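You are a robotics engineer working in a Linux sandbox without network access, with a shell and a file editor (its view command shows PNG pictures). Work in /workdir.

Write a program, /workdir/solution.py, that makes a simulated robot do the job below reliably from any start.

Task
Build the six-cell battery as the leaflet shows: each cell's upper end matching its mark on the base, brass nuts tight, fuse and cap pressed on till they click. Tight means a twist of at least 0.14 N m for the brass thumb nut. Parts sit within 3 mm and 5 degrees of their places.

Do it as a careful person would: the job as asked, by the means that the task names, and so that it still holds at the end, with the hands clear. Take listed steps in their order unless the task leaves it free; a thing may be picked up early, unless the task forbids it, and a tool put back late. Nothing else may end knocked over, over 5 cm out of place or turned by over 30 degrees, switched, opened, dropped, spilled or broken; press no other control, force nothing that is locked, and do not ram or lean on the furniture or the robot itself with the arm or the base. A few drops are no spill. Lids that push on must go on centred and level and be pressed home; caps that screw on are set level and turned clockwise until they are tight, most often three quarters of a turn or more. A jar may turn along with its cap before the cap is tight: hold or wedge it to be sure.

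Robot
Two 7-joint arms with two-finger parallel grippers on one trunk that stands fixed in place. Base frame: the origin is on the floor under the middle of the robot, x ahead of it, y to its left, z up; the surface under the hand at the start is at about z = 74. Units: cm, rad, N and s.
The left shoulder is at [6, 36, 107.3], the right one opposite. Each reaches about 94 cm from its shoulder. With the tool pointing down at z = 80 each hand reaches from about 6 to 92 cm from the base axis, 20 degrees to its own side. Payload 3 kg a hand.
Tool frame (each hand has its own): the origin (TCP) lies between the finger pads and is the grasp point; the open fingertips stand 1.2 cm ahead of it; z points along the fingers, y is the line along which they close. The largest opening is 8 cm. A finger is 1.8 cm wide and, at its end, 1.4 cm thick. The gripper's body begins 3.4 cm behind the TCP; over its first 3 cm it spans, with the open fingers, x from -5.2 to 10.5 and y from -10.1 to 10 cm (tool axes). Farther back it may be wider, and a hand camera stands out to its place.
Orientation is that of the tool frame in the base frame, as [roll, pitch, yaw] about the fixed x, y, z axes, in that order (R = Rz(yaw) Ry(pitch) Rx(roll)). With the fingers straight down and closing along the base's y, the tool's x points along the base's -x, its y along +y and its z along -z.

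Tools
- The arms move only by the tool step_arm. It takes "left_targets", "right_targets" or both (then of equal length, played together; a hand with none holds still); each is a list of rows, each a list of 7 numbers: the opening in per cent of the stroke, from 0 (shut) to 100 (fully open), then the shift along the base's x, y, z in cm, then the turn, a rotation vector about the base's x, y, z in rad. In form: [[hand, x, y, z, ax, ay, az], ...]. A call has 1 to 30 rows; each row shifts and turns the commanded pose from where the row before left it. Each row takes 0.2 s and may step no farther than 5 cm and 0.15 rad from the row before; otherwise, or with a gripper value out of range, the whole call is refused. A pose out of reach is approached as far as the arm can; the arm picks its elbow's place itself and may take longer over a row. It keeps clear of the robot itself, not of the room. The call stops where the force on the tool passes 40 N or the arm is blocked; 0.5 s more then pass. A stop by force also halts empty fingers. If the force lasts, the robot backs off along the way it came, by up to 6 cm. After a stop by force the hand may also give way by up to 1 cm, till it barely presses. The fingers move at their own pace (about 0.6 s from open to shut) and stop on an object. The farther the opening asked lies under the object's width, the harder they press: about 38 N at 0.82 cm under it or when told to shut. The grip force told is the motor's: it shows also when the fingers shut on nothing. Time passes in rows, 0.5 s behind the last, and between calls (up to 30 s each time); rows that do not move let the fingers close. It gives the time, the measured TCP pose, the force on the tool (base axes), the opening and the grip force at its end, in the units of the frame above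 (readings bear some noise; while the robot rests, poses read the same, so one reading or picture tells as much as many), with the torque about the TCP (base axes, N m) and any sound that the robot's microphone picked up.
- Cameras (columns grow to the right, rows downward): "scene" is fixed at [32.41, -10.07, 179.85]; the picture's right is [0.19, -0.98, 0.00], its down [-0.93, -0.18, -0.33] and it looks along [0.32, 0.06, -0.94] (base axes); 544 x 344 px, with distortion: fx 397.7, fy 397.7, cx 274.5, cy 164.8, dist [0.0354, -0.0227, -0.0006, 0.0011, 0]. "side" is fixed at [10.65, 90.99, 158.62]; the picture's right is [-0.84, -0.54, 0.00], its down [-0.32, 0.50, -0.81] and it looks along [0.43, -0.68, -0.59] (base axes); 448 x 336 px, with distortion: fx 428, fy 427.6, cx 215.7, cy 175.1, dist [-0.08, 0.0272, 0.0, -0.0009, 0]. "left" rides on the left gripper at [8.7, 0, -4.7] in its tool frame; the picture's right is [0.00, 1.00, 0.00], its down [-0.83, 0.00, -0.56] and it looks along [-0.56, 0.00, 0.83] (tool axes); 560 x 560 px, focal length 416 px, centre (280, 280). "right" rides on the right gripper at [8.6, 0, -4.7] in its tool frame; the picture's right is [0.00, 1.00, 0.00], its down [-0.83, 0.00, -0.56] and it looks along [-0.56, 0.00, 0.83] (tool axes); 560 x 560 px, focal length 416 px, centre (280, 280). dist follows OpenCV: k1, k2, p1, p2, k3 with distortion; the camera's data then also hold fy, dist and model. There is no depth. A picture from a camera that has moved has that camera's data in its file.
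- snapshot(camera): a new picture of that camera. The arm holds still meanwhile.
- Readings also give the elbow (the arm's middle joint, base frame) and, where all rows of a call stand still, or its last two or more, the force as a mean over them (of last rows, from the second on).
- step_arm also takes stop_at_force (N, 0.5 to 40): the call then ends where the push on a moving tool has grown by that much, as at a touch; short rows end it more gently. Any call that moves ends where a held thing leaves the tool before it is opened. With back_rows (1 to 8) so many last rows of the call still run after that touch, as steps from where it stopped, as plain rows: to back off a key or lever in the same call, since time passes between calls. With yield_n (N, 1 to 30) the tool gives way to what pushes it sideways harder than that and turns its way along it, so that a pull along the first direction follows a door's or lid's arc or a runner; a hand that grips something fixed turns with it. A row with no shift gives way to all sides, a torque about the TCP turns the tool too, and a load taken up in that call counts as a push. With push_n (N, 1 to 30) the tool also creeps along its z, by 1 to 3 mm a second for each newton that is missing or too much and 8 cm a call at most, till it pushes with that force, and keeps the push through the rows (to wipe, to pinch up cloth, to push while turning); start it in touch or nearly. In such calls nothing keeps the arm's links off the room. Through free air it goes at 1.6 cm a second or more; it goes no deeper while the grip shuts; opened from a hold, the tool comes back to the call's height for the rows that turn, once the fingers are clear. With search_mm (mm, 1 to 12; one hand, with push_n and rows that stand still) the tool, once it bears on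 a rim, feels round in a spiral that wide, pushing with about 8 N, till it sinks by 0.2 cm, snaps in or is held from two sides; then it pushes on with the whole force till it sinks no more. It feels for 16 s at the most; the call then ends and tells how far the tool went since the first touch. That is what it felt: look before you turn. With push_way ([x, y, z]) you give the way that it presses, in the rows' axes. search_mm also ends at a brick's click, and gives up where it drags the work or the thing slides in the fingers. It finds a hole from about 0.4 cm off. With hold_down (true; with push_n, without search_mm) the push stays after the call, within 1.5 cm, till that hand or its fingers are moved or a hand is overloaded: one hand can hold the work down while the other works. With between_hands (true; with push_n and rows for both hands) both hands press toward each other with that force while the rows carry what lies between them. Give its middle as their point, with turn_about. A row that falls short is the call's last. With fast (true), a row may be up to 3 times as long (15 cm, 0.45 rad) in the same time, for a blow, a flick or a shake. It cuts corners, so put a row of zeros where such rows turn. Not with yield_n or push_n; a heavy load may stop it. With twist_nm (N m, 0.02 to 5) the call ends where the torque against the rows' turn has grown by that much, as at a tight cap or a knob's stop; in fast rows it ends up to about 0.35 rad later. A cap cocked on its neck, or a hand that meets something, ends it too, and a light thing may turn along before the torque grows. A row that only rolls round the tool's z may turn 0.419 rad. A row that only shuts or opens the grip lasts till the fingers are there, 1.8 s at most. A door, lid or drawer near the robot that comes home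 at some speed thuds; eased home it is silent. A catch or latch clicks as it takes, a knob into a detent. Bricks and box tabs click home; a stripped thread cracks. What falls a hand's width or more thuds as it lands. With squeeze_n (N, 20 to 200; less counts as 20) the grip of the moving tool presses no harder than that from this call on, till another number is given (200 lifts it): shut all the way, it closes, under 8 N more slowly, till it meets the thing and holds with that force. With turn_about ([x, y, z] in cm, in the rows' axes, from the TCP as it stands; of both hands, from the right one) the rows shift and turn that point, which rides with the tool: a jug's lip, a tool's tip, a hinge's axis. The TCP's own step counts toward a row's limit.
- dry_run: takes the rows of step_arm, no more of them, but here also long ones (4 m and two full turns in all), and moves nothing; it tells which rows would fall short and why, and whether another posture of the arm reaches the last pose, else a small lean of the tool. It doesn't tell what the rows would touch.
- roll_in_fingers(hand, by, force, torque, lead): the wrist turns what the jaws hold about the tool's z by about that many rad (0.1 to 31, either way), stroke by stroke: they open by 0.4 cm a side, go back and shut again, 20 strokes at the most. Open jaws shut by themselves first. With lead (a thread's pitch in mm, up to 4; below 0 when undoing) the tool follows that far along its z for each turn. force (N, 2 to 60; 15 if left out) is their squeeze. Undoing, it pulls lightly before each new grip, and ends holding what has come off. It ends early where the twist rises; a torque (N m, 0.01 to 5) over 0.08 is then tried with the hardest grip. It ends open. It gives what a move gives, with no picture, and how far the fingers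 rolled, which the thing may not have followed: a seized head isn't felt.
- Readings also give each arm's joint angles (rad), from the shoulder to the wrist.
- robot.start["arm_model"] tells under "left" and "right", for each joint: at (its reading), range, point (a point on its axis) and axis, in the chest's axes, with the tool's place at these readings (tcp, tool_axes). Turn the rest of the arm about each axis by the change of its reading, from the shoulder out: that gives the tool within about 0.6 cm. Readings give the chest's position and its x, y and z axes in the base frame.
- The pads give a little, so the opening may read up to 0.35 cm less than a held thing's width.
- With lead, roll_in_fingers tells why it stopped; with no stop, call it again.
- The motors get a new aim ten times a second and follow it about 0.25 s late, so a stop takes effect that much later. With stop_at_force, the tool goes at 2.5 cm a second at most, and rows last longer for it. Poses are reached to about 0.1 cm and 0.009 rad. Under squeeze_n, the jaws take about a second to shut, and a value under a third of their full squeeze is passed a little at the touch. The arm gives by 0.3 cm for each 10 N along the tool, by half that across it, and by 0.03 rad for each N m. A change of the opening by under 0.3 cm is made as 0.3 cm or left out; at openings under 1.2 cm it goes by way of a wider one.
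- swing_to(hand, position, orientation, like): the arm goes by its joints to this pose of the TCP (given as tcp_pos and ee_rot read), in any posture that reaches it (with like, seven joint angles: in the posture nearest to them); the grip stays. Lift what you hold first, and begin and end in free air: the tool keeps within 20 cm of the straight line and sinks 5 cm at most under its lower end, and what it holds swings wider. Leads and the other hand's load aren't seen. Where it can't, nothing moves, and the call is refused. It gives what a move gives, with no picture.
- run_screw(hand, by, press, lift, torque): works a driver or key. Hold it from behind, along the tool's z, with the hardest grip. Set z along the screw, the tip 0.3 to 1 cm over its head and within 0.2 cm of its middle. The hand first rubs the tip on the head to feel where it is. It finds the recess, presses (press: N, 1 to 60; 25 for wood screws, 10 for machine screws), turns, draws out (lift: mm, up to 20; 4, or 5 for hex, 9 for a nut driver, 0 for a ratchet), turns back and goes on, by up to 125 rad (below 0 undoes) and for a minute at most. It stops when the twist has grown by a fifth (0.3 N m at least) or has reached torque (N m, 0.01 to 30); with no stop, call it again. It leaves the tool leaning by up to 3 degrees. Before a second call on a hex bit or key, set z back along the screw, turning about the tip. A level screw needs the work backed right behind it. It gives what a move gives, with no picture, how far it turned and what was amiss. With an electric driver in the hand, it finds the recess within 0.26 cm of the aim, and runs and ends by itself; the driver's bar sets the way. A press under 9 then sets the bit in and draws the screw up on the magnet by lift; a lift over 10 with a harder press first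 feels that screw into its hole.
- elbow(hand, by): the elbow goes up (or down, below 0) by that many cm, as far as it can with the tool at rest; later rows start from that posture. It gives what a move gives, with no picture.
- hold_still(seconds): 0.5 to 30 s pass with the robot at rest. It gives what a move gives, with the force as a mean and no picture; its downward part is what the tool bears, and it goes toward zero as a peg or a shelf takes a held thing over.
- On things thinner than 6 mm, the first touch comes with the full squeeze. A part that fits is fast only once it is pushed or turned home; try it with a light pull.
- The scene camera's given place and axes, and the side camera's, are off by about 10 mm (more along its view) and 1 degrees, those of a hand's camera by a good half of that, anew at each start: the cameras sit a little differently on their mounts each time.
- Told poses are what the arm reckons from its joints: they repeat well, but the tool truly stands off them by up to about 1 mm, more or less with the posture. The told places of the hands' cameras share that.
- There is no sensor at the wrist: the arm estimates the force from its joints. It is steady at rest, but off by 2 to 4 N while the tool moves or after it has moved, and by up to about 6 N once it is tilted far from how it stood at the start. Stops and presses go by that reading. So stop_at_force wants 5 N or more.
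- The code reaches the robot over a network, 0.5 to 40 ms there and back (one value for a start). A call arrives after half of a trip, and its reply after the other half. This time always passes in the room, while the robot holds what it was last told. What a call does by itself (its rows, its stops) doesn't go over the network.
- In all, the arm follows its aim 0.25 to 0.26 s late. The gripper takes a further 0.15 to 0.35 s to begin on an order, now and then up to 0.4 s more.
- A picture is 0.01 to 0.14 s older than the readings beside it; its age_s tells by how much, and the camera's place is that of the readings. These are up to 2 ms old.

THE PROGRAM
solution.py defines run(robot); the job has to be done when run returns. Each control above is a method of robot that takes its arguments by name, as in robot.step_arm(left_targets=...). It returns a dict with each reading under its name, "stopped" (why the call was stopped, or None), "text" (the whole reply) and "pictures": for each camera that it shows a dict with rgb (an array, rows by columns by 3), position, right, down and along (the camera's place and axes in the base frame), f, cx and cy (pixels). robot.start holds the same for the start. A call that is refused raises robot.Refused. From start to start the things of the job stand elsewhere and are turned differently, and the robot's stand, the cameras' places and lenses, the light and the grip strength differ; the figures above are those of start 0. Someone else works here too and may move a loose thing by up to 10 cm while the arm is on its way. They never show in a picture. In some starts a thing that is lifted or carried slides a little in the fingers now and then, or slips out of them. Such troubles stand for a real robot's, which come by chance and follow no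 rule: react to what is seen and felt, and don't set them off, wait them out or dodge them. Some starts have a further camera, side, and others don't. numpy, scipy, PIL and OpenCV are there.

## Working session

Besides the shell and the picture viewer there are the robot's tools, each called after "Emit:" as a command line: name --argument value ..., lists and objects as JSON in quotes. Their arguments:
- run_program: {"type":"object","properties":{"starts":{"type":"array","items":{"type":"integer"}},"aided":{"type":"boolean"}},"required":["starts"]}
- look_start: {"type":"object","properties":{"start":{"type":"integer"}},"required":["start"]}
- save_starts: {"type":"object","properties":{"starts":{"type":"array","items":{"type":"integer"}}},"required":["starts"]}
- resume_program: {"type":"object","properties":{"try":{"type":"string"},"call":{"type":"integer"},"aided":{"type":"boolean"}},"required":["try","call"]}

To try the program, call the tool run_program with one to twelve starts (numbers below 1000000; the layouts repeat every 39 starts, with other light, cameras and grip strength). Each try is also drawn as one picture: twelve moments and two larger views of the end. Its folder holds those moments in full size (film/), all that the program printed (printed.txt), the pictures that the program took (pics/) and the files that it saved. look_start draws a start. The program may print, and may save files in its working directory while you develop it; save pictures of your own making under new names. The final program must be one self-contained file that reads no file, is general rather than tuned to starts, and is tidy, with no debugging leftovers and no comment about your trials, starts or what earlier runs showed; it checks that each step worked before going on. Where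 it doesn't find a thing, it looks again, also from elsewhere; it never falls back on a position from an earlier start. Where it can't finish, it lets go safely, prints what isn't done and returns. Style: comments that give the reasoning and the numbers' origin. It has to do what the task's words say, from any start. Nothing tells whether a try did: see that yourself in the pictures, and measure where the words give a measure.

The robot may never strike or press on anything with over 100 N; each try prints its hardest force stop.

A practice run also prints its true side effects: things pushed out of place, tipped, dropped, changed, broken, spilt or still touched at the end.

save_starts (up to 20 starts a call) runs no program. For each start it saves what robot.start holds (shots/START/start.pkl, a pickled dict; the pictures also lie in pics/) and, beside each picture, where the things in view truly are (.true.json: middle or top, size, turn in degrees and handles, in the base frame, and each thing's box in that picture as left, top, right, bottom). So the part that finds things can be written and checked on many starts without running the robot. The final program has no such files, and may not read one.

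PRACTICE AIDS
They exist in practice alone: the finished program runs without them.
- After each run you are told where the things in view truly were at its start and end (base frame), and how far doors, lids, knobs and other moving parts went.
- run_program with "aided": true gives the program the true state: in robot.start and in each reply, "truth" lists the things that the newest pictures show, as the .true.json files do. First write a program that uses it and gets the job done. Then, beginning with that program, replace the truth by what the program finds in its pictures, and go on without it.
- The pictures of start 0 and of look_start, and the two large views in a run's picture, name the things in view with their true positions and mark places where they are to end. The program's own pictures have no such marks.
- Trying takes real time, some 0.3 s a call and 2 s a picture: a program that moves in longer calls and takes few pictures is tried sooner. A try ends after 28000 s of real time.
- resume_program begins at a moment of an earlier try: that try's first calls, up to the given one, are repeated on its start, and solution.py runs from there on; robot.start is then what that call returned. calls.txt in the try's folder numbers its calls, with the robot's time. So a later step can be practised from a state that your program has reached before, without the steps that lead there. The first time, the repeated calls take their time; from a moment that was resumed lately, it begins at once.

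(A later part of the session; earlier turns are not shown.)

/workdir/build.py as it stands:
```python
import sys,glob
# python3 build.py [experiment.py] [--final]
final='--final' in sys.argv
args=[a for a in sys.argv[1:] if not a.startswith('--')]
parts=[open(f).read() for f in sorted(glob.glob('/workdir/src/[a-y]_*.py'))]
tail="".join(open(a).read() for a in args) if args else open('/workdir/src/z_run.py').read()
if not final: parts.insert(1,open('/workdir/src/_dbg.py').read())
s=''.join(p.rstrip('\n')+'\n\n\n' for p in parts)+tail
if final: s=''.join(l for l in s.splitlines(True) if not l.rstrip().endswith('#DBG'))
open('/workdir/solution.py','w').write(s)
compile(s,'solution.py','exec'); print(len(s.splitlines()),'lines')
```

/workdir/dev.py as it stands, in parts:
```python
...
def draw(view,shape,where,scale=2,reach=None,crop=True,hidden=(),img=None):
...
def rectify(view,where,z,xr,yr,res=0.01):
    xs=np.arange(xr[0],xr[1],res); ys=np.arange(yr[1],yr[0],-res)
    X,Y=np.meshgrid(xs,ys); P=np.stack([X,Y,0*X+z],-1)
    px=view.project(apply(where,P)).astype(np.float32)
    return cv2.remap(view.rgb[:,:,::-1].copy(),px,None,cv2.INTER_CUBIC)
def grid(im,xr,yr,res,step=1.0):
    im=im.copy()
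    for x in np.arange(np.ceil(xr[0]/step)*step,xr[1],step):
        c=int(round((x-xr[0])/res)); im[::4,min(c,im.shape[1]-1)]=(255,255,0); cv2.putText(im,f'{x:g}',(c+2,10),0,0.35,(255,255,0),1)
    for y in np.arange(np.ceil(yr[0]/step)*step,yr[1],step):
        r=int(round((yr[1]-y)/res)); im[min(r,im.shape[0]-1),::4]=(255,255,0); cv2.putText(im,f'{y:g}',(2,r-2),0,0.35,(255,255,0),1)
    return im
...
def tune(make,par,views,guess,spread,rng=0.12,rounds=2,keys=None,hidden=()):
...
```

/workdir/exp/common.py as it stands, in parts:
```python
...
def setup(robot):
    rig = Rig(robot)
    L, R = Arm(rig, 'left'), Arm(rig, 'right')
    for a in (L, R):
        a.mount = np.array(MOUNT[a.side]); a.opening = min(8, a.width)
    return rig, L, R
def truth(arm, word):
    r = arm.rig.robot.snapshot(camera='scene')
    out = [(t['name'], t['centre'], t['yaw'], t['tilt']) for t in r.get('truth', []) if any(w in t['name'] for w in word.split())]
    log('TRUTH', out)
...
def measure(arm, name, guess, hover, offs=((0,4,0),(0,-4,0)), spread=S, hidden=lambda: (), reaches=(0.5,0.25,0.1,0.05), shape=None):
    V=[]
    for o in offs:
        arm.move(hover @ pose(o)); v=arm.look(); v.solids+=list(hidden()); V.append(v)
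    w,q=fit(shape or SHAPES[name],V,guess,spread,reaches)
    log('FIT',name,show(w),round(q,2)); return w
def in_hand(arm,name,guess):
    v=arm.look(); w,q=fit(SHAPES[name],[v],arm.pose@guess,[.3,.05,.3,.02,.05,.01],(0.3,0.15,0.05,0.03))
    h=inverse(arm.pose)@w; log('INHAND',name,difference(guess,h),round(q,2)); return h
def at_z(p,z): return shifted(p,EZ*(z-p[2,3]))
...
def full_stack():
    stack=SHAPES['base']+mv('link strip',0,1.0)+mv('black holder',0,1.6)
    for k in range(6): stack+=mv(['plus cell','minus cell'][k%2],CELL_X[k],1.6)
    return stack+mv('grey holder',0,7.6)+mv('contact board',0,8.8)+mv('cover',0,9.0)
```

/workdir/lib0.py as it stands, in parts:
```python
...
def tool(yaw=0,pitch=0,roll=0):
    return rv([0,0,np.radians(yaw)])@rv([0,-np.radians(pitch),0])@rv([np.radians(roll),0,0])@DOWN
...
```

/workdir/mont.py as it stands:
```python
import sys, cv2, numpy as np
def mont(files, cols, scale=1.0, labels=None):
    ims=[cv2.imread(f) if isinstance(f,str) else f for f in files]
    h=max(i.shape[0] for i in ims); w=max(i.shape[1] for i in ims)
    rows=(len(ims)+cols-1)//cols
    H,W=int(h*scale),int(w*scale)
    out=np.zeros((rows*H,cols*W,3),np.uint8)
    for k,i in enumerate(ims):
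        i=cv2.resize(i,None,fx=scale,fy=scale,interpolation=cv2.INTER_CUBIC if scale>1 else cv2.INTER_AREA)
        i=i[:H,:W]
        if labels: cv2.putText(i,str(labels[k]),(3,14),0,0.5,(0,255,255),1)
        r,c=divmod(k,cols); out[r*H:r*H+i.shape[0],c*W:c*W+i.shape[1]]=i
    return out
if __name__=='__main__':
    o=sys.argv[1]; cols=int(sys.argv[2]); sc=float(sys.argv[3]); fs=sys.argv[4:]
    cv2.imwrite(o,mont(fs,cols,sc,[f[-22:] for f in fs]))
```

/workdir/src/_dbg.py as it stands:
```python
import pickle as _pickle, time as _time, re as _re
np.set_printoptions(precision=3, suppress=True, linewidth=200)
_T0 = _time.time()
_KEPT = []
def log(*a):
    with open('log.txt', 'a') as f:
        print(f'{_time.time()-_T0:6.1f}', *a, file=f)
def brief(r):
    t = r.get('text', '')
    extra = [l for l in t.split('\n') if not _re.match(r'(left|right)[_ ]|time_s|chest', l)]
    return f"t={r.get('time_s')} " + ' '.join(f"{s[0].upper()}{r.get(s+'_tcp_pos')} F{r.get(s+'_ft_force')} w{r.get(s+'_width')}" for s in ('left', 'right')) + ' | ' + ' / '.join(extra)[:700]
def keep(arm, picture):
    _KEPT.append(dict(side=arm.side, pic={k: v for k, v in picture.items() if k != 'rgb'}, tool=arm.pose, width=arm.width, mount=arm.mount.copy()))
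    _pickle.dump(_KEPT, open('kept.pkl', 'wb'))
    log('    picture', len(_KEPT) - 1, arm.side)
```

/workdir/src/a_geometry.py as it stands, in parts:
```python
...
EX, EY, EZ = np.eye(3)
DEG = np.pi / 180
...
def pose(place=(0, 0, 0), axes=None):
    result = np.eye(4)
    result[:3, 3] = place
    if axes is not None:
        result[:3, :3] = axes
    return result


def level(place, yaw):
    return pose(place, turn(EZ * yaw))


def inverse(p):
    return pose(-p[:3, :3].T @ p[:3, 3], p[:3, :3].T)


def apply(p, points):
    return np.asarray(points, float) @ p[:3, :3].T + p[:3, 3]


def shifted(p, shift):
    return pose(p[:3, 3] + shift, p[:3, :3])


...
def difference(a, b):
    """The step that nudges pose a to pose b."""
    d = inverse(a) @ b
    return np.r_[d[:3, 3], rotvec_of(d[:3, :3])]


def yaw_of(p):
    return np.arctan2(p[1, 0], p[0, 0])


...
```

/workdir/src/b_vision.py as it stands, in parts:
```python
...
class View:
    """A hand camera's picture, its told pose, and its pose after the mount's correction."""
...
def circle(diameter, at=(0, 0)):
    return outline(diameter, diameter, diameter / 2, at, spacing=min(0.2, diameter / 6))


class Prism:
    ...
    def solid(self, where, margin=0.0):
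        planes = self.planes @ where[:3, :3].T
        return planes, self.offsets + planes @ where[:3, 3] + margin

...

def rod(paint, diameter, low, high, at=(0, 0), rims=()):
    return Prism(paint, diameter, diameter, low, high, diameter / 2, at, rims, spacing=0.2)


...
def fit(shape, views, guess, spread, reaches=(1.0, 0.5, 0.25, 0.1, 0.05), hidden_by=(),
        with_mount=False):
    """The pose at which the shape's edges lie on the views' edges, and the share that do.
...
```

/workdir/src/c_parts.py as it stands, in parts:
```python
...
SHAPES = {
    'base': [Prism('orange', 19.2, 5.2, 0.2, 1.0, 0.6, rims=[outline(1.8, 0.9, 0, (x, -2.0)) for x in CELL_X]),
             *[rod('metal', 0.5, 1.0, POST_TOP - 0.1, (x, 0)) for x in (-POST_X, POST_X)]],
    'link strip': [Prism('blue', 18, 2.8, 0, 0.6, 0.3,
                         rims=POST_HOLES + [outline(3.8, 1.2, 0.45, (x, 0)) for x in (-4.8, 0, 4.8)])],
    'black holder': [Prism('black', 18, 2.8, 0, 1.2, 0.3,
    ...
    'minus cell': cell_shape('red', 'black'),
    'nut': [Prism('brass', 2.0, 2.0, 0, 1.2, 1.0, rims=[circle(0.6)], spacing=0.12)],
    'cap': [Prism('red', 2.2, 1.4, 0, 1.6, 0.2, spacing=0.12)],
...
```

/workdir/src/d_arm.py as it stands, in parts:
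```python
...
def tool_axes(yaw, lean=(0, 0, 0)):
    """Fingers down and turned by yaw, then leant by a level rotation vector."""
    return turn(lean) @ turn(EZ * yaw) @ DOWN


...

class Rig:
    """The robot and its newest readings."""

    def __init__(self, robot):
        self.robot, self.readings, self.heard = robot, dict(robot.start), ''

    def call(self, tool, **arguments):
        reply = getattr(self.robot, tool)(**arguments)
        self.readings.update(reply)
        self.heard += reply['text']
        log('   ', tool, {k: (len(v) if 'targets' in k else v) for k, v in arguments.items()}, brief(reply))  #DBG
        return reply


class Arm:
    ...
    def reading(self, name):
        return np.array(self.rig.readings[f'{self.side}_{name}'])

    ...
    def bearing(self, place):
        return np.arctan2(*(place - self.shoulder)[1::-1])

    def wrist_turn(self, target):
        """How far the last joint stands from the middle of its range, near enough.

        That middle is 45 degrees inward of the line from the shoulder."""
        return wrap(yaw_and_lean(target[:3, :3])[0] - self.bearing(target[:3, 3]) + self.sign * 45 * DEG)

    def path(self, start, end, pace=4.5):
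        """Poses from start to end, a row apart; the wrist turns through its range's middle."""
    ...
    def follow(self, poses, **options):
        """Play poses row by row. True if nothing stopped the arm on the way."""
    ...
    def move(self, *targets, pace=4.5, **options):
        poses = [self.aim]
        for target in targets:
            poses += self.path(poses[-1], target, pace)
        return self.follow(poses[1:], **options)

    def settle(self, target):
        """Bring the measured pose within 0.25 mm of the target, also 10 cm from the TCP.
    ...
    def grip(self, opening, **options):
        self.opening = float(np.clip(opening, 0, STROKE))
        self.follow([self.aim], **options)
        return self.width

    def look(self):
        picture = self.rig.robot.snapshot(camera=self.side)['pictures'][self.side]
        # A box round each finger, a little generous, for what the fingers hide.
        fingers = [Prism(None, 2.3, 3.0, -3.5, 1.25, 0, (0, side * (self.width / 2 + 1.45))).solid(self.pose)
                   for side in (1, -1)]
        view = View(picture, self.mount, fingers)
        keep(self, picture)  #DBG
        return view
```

View /workdir/tmp/a.png

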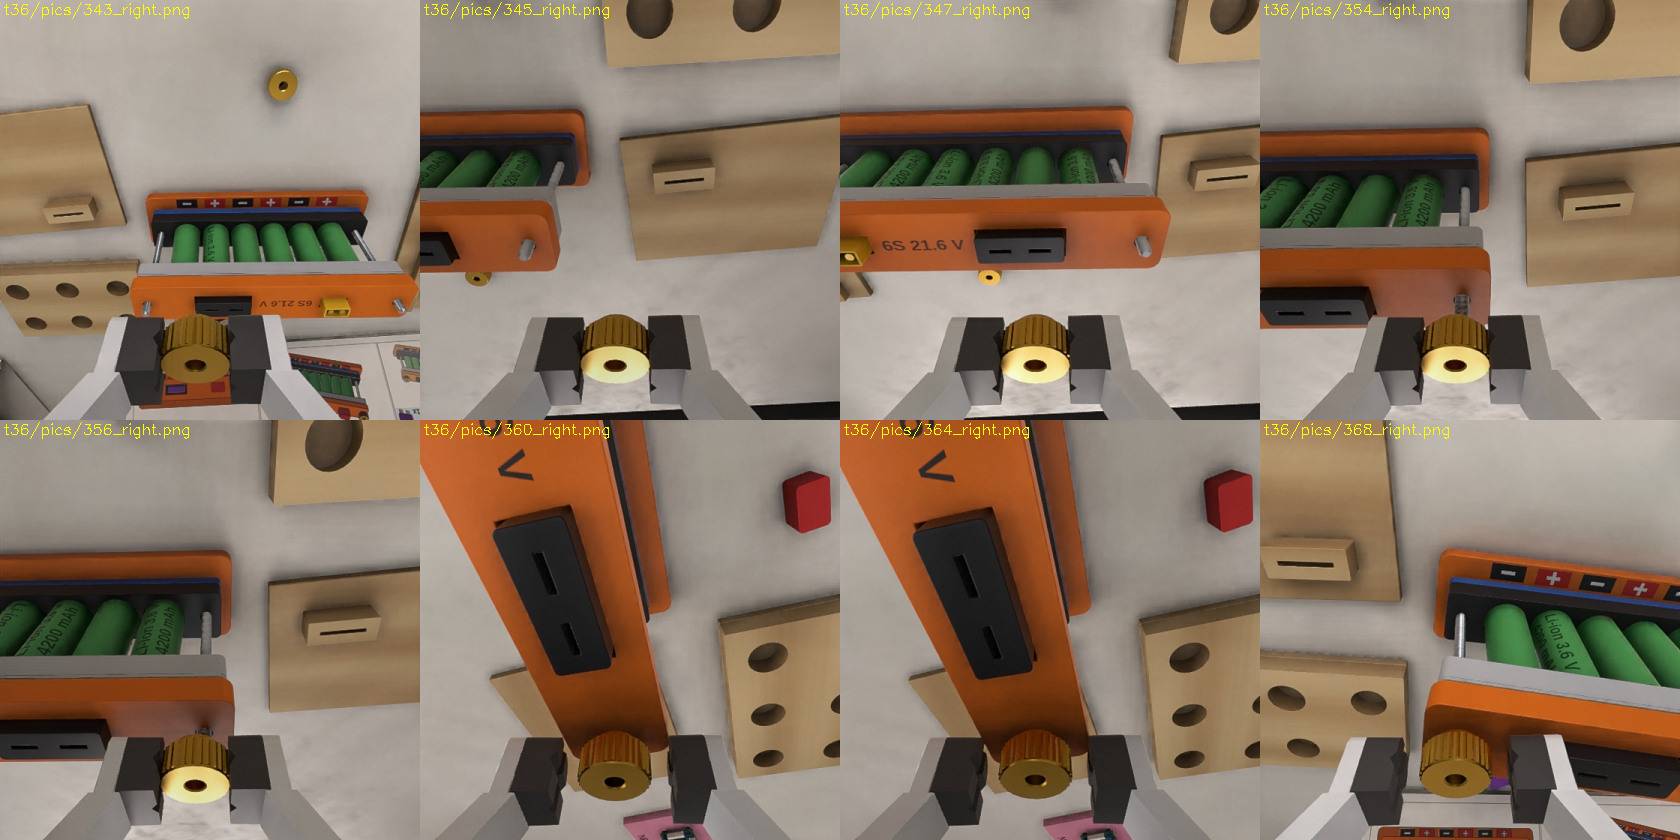

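```bash
cd /workdir && ./lg | grep -v picture | sed 's/L\[[^|]* R\[/R[/' | cut -c1-200 | sed -n '2,26p'; ls runs/011_start36/film
```

```text
  66.0     step_arm {'right_targets': 12} t=291.2 R[53.65, -0.91, 90.98] F[1.7, 1.5, 0.3] w4.03 | 
  66.9     step_arm {'right_targets': 2} t=292.1 R[53.68, -8.86, 90.94] F[0.9, 1.1, -1.0] w4.03 | 
  67.3 FIT nut [53.702 -4.712 73.981] rot [ 0.266  1.149 -0.001] 0.61
  67.7     step_arm {'right_targets': 4} t=293.7 R[53.62, -4.64, 78.34] F[2.3, 0.0, -2.1] w4.03 | 
  68.3     step_arm {'right_targets': 1, 'stop_at_force': 6} t=295.4 R[53.63, -4.64, 75.35] F[-1.3, -0.3, -0.5] w4.03 | 
  68.7     step_arm {'right_targets': 1} t=296.5 R[53.64, -4.64, 75.34] F[-1.2, -0.3, -0.4] w1.87 | 
  69.3     step_arm {'right_targets': 3} t=297.6 R[53.65, -4.68, 77.34] F[0.4, -1.9, -0.6] w1.87 | 
  70.3     step_arm {'right_targets': 4} t=299.1 R[53.69, -4.7, 92.96] F[0.2, 1.6, -2.0] w1.87 | 
  70.7 INHAND nut [ 0.489  0.032 -0.077  0.003  0.009 -0.   ] 0.56
  74.3     step_arm {'right_targets': 23} t=304.3 R[61.71, -13.21, 89.5] F[-0.1, -0.7, -1.4] w1.87 | 
  75.6     step_arm {'right_targets': 2} t=305.4 R[62.42, -5.2, 89.5] F[-1.2, 1.4, -1.1] w1.87 | 
  76.3 FIT base [62.581 -1.125 74.11 ] rot [  0.394  -0.429 -95.456] 0.64
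  77.0     step_arm {'right_targets': 2} t=306.7 R[62.21, -9.13, 86.77] F[0.8, 0.3, -0.4] w1.87 | 
  77.6     step_arm {'right_targets': 2} t=307.6 R[62.25, -9.22, 86.86] F[2.0, 0.6, 0.8] w1.87 | 
  78.0     step_arm {'right_targets': 2} t=308.6 R[62.25, -9.19, 86.76] F[0.7, 0.7, -0.6] w1.87 | 
  78.6     step_arm {'right_targets': 2} t=309.5 R[62.34, -9.29, 86.74] F[1.3, 1.8, 0.9] w1.87 | 
  79.1     step_arm {'right_targets': 2} t=310.4 R[62.25, -9.21, 86.81] F[1.0, 0.9, 0.8] w1.87 | 
  79.8     step_arm {'right_targets': 2} t=311.4 R[62.28, -9.29, 86.78] F[0.9, 0.1, 0.6] w1.87 | 
  82.7     step_arm {'right_targets': 7, 'stop_at_force': 5} t=313.3 R[62.23, -9.2, 86.17] F[0.5, -0.5, 4.4] w1.87 | 
  83.2 OK True [-0.062 -0.07  10.584  0.006  0.004  0.001]
 189.0     roll_in_fingers {'hand': 'right', 'by': 31, 'force': 15, 'torque': 0.22, 'lead': 0.8} t=376.7 R[61.82, -9.44, 85.65] F[0.7, 1.6, -0.6] w3.1 | fingers rolled: 20.595 / strokes: 7
 189.0 TEXT time_s: 376.7
left_tcp_pos: [39.97, 49.98, 108.02]
left_ee_rot: [-3.138, -0.003, 3.136]
left_ft_force: [1.9, 0.6, 0.7]
00_194s.png
01_204s.png
02_228s.png
03_240s.png
04_268s.png
05_282s.png
06_313s.png
07_377s.png
08_436s.png
09_436s.png
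10_496s.png
11_497s.png
```

View /workdir/runs/011_start36/film.png

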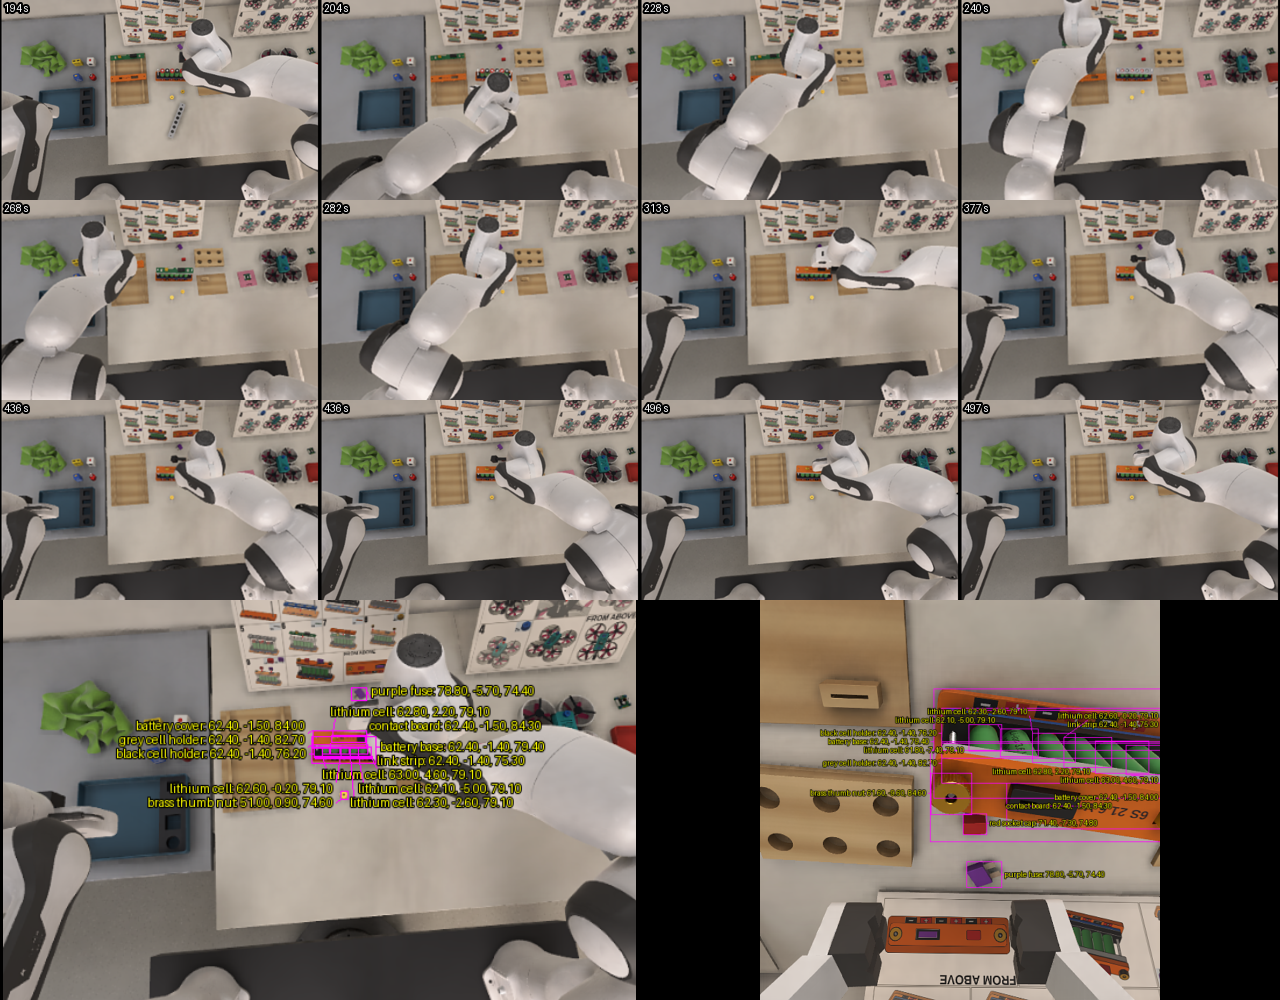

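```bash
cd /workdir
cat >> exp/common.py <<'E'
def facing(arm, place, wrist):
    yaw = arm.bearing(np.array(place)) - arm.sign*45*DEG + wrist
    return pose(place, tool_axes(yaw))
def rolls(start, angle):
    n=int(abs(angle)/0.41)+1
    return [start@level([0,0,0],angle*(k+1)/n) for k in range(n)]
def see_nut(R,w):
    v=R.look(); w2,q=fit(SHAPES['nut'],[v],w,[.3,.3,.3,.005,.005,.001],(0.3,0.15,0.05,0.03)); return level(w2[:3,3],0),q
E
cat > exp/e5.py <<'E'
def run(robot):
    rig,L,R=setup(robot)
    base=level([62.5,-1.2,74.0],-95.4*DEG); stack=full_stack(); nuts={}
    for c,x in (([53.7,-4.9,74],8.2),([51,.9,74],-8.2)):
        name='nut'
        w=level(c,0); G=pose([0,0,1.4],tool_axes(0))
        R.opening=4
        w=measure(R,name,w,at_z(w@G,91),spread=[.5,.5,.5,.02,.02,.01]); w=level(w[:3,3],0)
        G=pose([0,0,1.4],tool_axes(-5*DEG))
        R.move(at_z(w@G,91),shifted(w@G,3*EZ)); R.move(w@G,stop_at_force=6)
        log('before',difference(w,see_nut(R,w)[0]))
        R.grip(0); log('after',difference(w,see_nut(R,w)[0]))
        R.move(shifted(R.aim,2*EZ),pace=1); R.move(at_z(R.aim,93))
        held=in_hand(R,name,inverse(G))
        off=held[:3,3]
        def tool_for(p,wrist):
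            T=facing(R,p,wrist); return shifted(T,-T[:3,:3]@off)
        base=measure(R,'base',base,tool_for(apply(base,[x,0,14]),150*DEG),((0,4,0),(0,-4,0)),hidden=lambda:[p.solid(R.pose@held,.05) for p in SHAPES[name]],shape=stack)
        base=level(base[:3,3],yaw_of(base))
        R.settle(tool_for(apply(base,[x,0,11.2]),150*DEG)); R.look()
        ok=R.move(tool_for(apply(base,[x,0,10.45]),150*DEG),pace=.15,stop_at_force=5)
        R.look(); log('OK',ok,difference(base@pose([x,0,0]),R.pose@held))
        p=(R.aim@held)[:3,3]
        R.follow([tool_for(p-EZ*0.07*k/36,(150-k*300/36)*DEG) for k in range(1,37)],twist_nm=0.1)
        log('OK first',difference(base@pose([x,0,0]),R.pose@held),R.reading('wrist_torque'))
        R.grip(3.0)
        w,q=see_nut(R,R.pose@held); log('NUT',difference(base@pose([x,0,0]),w)[:3],q); truth(R,'base nut cover')
        for k in range(9):
            R.move(facing(R,w[:3,3]+1.4*EZ,R.wrist_turn(R.aim)))
            R.follow(rolls(R.aim,R.wrist_turn(R.aim)-150*DEG))
            R.grip(0,squeeze_n=20)
            ok=R.follow(rolls(R.aim,300*DEG),twist_nm=0.1); tq=R.reading('wrist_torque')
            R.grip(3.0)
            w,q=see_nut(R,w); d=difference(base@pose([x,0,0]),w)[:3]; log('NUT',ok,d,q,tq,R.wrist_turn(R.pose)/DEG); truth(R,'base nut cover')
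            if not ok or (d[2]<10.09 and x>0): break
        nuts[x]=w
        R.grip(4,squeeze_n=200); R.move(at_z(R.aim,93))
E
python3 build.py exp/common.py exp/e5.py
```

```text
628 lines
```

Emit:
resume_program --try "010_start36" --call 292 --aided true

```text
start 36: the program ran to its end; ended at 386 s after 78 calls; force stops 0; side effects: none; picture: runs/012_start36/film.png
truly, at the start (base frame, cm): battery base middle [62.4, -1.3, 79.4], turned -95.0 degrees; link strip middle [57.1, 22.3, 75.7], turned -90.0 degrees; black cell holder middle [69.1, 22.4, 76.0], turned -90.0 degrees; grey cell holder middle [39.3, -0.4, 74.6], turned 153.0 degrees; contact board middle [75.1, 22.4, 76.4], turned -90.0 degrees; battery cover middle [63.1, 22.4, 75.9], turned -90.0 degrees; lithium cell middle [46.2, -10.5, 77.5], turned 89.0 degrees; lithium cell middle [68.6, -20.6, 78.1], turned -93.0 degrees; lithium cell middle [79.9, -24.5, 77.5], turned -46.0 degrees; lithium cell middle [74.1, -15.7, 78.1], turned -93.0 degrees; lithium cell middle [73.9, -2.3, 77.5], turned -17.0 degrees; lithium cell middle [68.4, -25.8, 78.1], turned -93.0 degrees; brass thumb nut middle [53.7, -4.9, 74.6], turned 130.0 degrees; brass thumb nut middle [51.0, 0.9, 74.6], turned -24.0 degrees; purple fuse middle [78.8, -5.7, 74.4], turned 29.0 degrees; red socket cap middle [71.4, -7.3, 74.8], turned 94.0 degrees
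truly, at the end (base frame, cm): battery base middle [62.2, -1.2, 79.4], turned -97.0 degrees; link strip middle [62.2, -1.1, 75.3], turned -97.0 degrees; black cell holder middle [62.2, -1.1, 76.2], turned -97.0 degrees; grey cell holder middle [62.2, -1.1, 82.2], turned -97.0 degrees; contact board middle [62.2, -1.1, 83.8], turned -97.0 degrees; battery cover middle [62.2, -1.2, 83.5], turned -97.0 degrees; lithium cell middle [62.9, 4.8, 79.1], turned 151.0 degrees; lithium cell middle [62.7, 2.4, 79.1], turned -101.0 degrees; lithium cell middle [61.7, -4.7, 79.1], turned -53.0 degrees; lithium cell middle [61.4, -7.1, 79.1], turned -100.0 degrees; lithium cell middle [62.4, 0.1, 79.1], turned 94.0 degrees; lithium cell middle [62.1, -2.3, 79.1], turned -101.0 degrees; brass thumb nut middle [68.2, -9.6, 74.6], turned -87.0 degrees; brass thumb nut middle [64.8, 11.0, 74.6], turned -84.0 degrees; purple fuse middle [78.8, -5.7, 74.4], turned 29.0 degrees; red socket cap middle [71.4, -7.3, 74.8], turned 94.0 degrees
```

```bash
cd /workdir; ./lg | grep -v picture | grep -E "^runs|FIT|INH|vs|OK|stopped|TRUTH|Err|ound|NUT|before|after" | sed 's/brass thumb //g;s/battery //g;s/L\[[^|]* R\[/R[/' | cut -c1-230; ./lg | grep -v picture | sed 's/L\[[^|]* R\[/R[/' | grep step_arm | sed -n '22,28p' | cut -c1-150
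```

```text
runs/012_start36
   2.7 FIT nut [53.676 -4.712 73.994] rot [ 0.223  1.46  -0.001] 0.63
   4.1 before [ 0.223 -0.035 -0.006  0.     0.     0.   ]
   5.5 after [ 0.247  0.126 -0.048  0.     0.     0.   ]
   7.6 INHAND nut [ 0.515  0.041 -0.131  0.001  0.005  0.   ] 0.58
  13.8 FIT base [62.567 -1.091 74.098] rot [  0.556   0.129 -95.717] 0.6
  19.6     step_arm {'right_targets': 6, 'stop_at_force': 5} t=315.7 R[62.07, -8.82, 86.17] F[0.6, 0.1, -0.6] w1.87 | stopped in row 6 (right hand): the force on the tool changed by as much as was asked; the commanded pose now lie
  20.0 OK False [-0.028 -0.013 10.541  0.004  0.003 -0.672]
  37.1 OK first [-0.058  0.008 10.561  0.002  0.006  0.379] [ 0.03  0.12 -0.09]
  39.3 NUT [-0.215 -0.021 10.455] 0.03
  39.6 TRUTH [('base', [62.5, -1.2, 79.4], -95.0, 0), ('cover', [62.5, -1.2, 83.5], -95.0, 0), ('nut', [61.6, -8.5, 84.9], 51.0, 44), ('nut', [51.0, 0.9, 74.6], -24.0, 0)]
  51.3     step_arm {'right_targets': 13, 'twist_nm': 0.1} t=332.6 R[61.81, -8.93, 86.24] F[0.3, 0.5, 3.1] w0.0 | stopped in row 2 (right hand): the torque grew by the amount asked; the commanded pose is now the measured one
  53.3 NUT False [-0.215 -0.021 10.455] 0.0 [ 0.04 -0.01 -0.01] 144.22067156074198
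  53.6 TRUTH [('base', [62.2, -1.2, 79.4], -97.0, 0), ('cover', [62.2, -1.1, 83.5], -97.0, 0), ('nut', [68.2, -9.6, 74.6], -87.0, 180), ('nut', [51.0, 0.9, 74.6], -24.0, 0)]
  57.0 FIT nut [51.077  1.125 74.007] rot [ 0.043  1.097 -0.   ] 0.64
  58.3 before [ 0.104 -0.071 -0.008  0.     0.     0.   ]
  59.2 after [ 0.152 -0.142 -0.028  0.     0.     0.   ]
  61.4 INHAND nut [ 0.483  0.026 -0.08   0.003  0.014 -0.   ] 0.58
  68.0 FIT base [62.193 -0.996 74.094] rot [  0.275   0.246 -97.402] 0.62
  74.0     step_arm {'right_targets': 5, 'stop_at_force': 5} t=365.3 R[63.47, 7.44, 86.14] F[1.9, 0.6, 0.5] w1.87 | stopped in row 5 (right hand): the force on the tool changed by as much as was asked; the commanded pose now lies 
  74.6 OK False [ 0.118 -0.016 10.567 -0.001  0.011 -0.448]
  93.4     step_arm {'right_targets': 6, 'twist_nm': 0.1} t=373.6 R[62.81, 7.28, 86.17] F[2.0, 1.4, -1.0] w1.87 | stopped in row 4 (right hand): the torque grew by the amount asked; the commanded pose is now the measured one
  93.4 OK first [ 0.127 -0.021 10.595 -0.001  0.018  1.044] [-0.12  0.19 -0.01]
  95.7 NUT [ 0.153 -0.004 10.635] 0.06
  96.1 TRUTH [('base', [62.2, -1.2, 79.4], -97.0, 0), ('cover', [62.2, -1.1, 83.5], -97.0, 0), ('nut', [68.2, -9.6, 74.6], -87.0, 180), ('nut', [62.5, 7.4, 85.0], -70.0, 51)]
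 108.3     step_arm {'right_targets': 13, 'twist_nm': 0.1} t=383.0 R[63.22, 6.93, 86.16] F[-1.1, 1.3, 0.4] w0.0 | stopped in row 8 (right hand): the torque grew by the amount asked; the commanded pose is now the measured one
 109.4 NUT False [ 0.153 -0.004 10.635] 0.0 [-0.06 -0.04 -0.02] 8.504011164207217
 109.8 TRUTH [('base', [62.2, -1.2, 79.4], -97.0, 0), ('cover', [62.2, -1.2, 83.5], -97.0, 0), ('nut', [68.2, -9.6, 74.6], -87.0, 180), ('nut', [64.8, 11.0, 74.6], -84.0, 180)]
  48.5     step_arm {'right_targets': 1, 'squeeze_n': 20} t=331.8 R[61.89, -8.99, 85.99] F[1.1, -2.8, -0.7] w0.4 | 
  51.3     step_arm {'right_targets': 13, 'twist_nm': 0.1} t=332.6 R[61.81, -8.93, 86.24] F[0.3, 0.5, 3.1] w0.0 | stopped in row 2 (right hand): the t
  52.8     step_arm {'right_targets': 1} t=333.8 R[61.76, -9.06, 86.04] F[-0.4, 2.7, 1.3] w3.01 | 
  53.9     step_arm {'right_targets': 1, 'squeeze_n': 200} t=334.8 R[61.77, -9.06, 86.05] F[-0.4, 2.4, 1.1] w4.0 | 
  54.2     step_arm {'right_targets': 2} t=335.7 R[61.79, -9.08, 92.77] F[0.7, 0.6, -0.7] w4.0 | 
  55.8     step_arm {'right_targets': 27} t=341.6 R[51.0, 4.74, 90.91] F[-0.1, 0.5, 1.1] w4.0 | 
  56.6     step_arm {'right_targets': 2} t=342.6 R[50.95, -3.26, 90.88] F[-0.2, 1.7, 0.7] w4.0 | 
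```

```bash
cd /workdir && cat >> dev.py <<'E'
def kept(run):
    d=sorted(glob.glob(f'/workdir/runs/{run}*'))[0]
    K=pickle.load(open(d+'/kept.pkl','rb'))
    fs=sorted([f for f in glob.glob(d+'/pics/*_left.png')+glob.glob(d+'/pics/*_right.png')],key=lambda f:int(os.path.basename(f).split('_')[0]))
    fs=fs[-len(K):]; V=[]
    for k,f in zip(K,fs):
        p=dict(k['pic'],rgb=cv2.imread(f)[:,:,::-1].copy())
        v=View(p,k['mount'],finger_solids(k['tool'],k['width'])); v.tool=k['tool']; v.side=k['side']; v.width=k['width']; v.file=f; V.append(v)
    return V
E
python3 - <<'E'
s=open('src/d_arm.py').read()
a=s.index("        # A box round each finger"); b=s.index("        keep(self")
s=s[:a]+"        view = View(picture, self.mount, finger_solids(self.pose, self.width))\n"+s[b:]
s=s.replace("class Rig:",'''def finger_solids(tool, width):
    """A box round each finger, a little generous, for what the fingers hide."""
    return [Prism(None, 2.3, 3.0, -3.5, 1.25, 0, (0, side * (width / 2 + 1.45))).solid(tool) for side in (1, -1)]


class Rig:''')
open('src/d_arm.py','w').write(s)
E
cat > t4.py <<'E'
from dev import *
V=kept('012'); ims=[]
w,q=fit(SHAPES['nut'],V[:2],level([53.7,-4.8,74],0),[.5,.5,.5,.002,.002,.01]); print(w[:3,3])
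G=pose([0,0,1.4],tool_axes(-5*DEG))
def d(v,w,s=4): return cv2.resize(draw(v,SHAPES['nut'],w,s),(520,520))
ims+=[d(V[0],w,8),d(V[2],w),d(V[3],w),d(V[4],V[4].tool@inverse(G))]
w2,q=fit(SHAPES['nut'],[V[4]],V[4].tool@inverse(G),[.3,.05,.3,.02,.05,.01],(0.3,0.15,0.05,0.03)); ims.append(d(V[4],w2))
ims.append(V[4].rgb[:,:,::-1])
cv2.imwrite('tmp/a.png',mont(ims,3))
print(inverse(V[4].tool)@V[4].pose)
E
python3 t4.py
```

```text
[53.708 -4.717 73.987]
[[-0.022 -0.825 -0.565  8.287]
 [ 1.    -0.02  -0.011  0.692]
 [-0.002 -0.565  0.825 -4.566]
 [ 0.     0.     0.     1.   ]]
```

View /workdir/tmp/a.png

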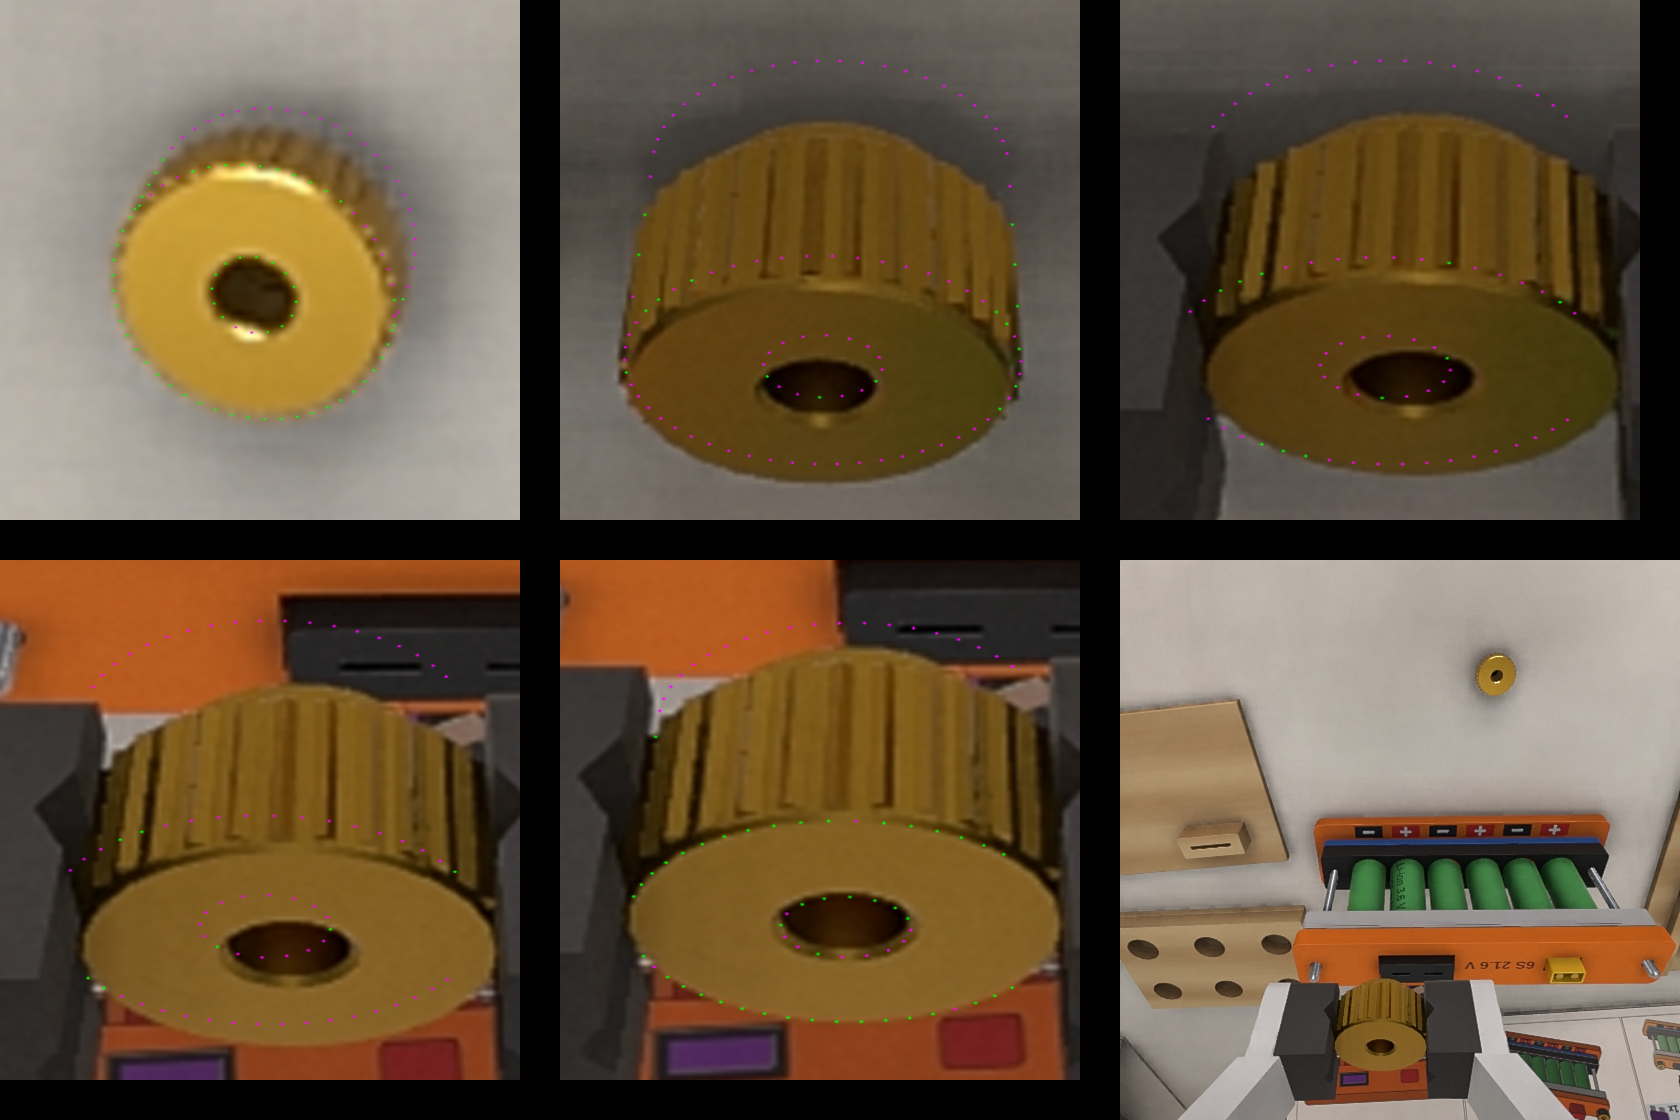

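```bash
cd /workdir && cat > t5.py <<'E'
from dev import *
import inspect
def defaults(f): return {k:v.default for k,v in inspect.signature(f).parameters.items()}
V=kept('012')
def nut(D=1.92,hole=.6,hub=1.3,hh=.3,K=2.0,kt=1.1):
    return [Prism('brass',D,D,1.19,1.2,D/2,rims=[circle(hole)],spacing=.1),Prism('brass',K,K,hh,kt,K/2,spacing=.1),Prism('brass',hub,hub,0,hh,hub/2,spacing=.1)]
ims=[]
for vs,g in ((V[:3],[53.7,-4.72,74]),(V[-11:-8],[51.07,1.12,74])):
    print([v.tool[:3,3] for v in vs])
    top=lambda D=1.92,hole=.6:[Prism('brass',D,D,1.195,1.2,D/2,rims=[circle(hole)],spacing=.1)]
    par,w=tune(top,defaults(top),vs,level(g,0),[.5,.5,.5,.001,.001,.001],rng=.06)
    for v in vs[1:]: ims.append(cv2.resize(draw(v,nut(**par),w,5),(520,520)))
    xr=yr=(-1.3,1.3)
    for z in (0,0.3): ims.append(grid(rectify(vs[2],w,z,xr,yr,.005),xr,yr,.005,.2))
cv2.imwrite('tmp/a.png',mont(ims,4,.8))
E
python3 t5.py
```

```text
[array([53.62, -0.83, 90.96]), array([53.64, -8.82, 90.94]), array([53.64, -4.78, 75.35])]
{'D': 1.855, 'hole': 0.61} q 0.82 cost 0.432 [53.677 -4.722 74.144] [ 0.008  0.03  -0.   ]
[array([51.  ,  4.74, 90.91]), array([50.95, -3.26, 90.88]), array([51.04,  0.94, 75.31])]
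{'D': 1.89, 'hole': 0.62} q 0.78 cost 0.551 [51.113  1.113 74.068] [-0.016  0.009 -0.   ]
```

View /workdir/tmp/a.png

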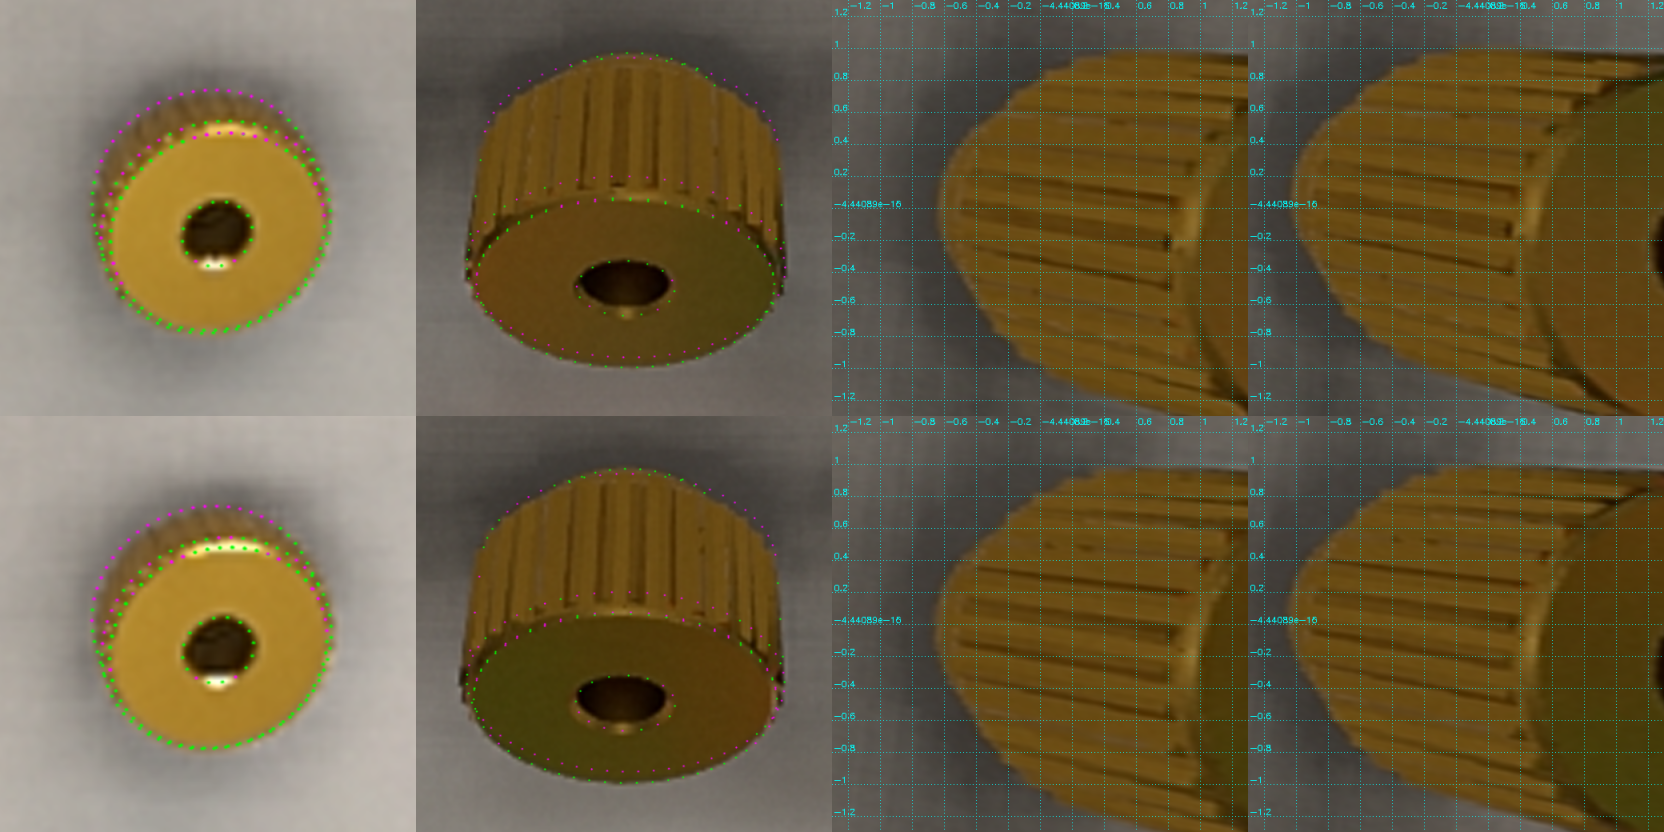

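```bash
cd /workdir && python3 - <<'E'
s=open('src/c_parts.py').read()
s=s.replace("""    'nut': [Prism('brass', 2.0, 2.0, 0, 1.2, 1.0, rims=[circle(0.6)], spacing=0.12)],""",
"""    'nut': [rod('brass', 1.88, 1.14, 1.2, rims=[circle(0.61)], spacing=0.1),
            rod('brass', 1.98, 0.38, 1.12, spacing=0.15), rod('brass', 1.3, 0, 0.38, spacing=0.15)],""")
open('src/c_parts.py','w').write(s)
s=open('src/b_vision.py').read()
s=s.replace("""def rod(paint, diameter, low, high, at=(0, 0), rims=()):
    return Prism(paint, diameter, diameter, low, high, diameter / 2, at, rims, spacing=0.2)""","""def rod(paint, diameter, low, high, at=(0, 0), rims=(), spacing=0.2):
    return Prism(paint, diameter, diameter, low, high, diameter / 2, at, rims, spacing)""")
open('src/b_vision.py','w').write(s)
E
cat > t6.py <<'E'
from dev import *
V=kept('009'); ims=[]
# 7 pictures per cell: 2 hover, in hand, 2 base, over hole, released
for k,name,c in ((0,'plus cell',[46.2,-10.3,74.1]),(1,'minus cell',[68.7,-20.6,74.7])):
    v=V[7*k:7*k+7]
    w,q=fit(SHAPES[name],v[:2],level(c,0),[.5,.5,.5,.001,.001,.001])
    h=level(v[2].tool[:3,3]-6.4*EZ,0)
    h2,q=fit(SHAPES[name],[v[2]],h,[.2,.1,.2,.02,.02,.001],(.3,.15,.05))
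    ims+=[draw(v[0],SHAPES[name],w,3),draw(v[2],SHAPES[name],h2,1.8),cv2.resize(v[5].rgb[100:,130:430,::-1],None,fx=1.5,fy=1.5),cv2.resize(v[6].rgb[100:,130:430,::-1],None,fx=1.5,fy=1.5)]
cv2.imwrite('tmp/a.png',mont(ims,4,1))
E
python3 t6.py
```

```text
(no output)
```

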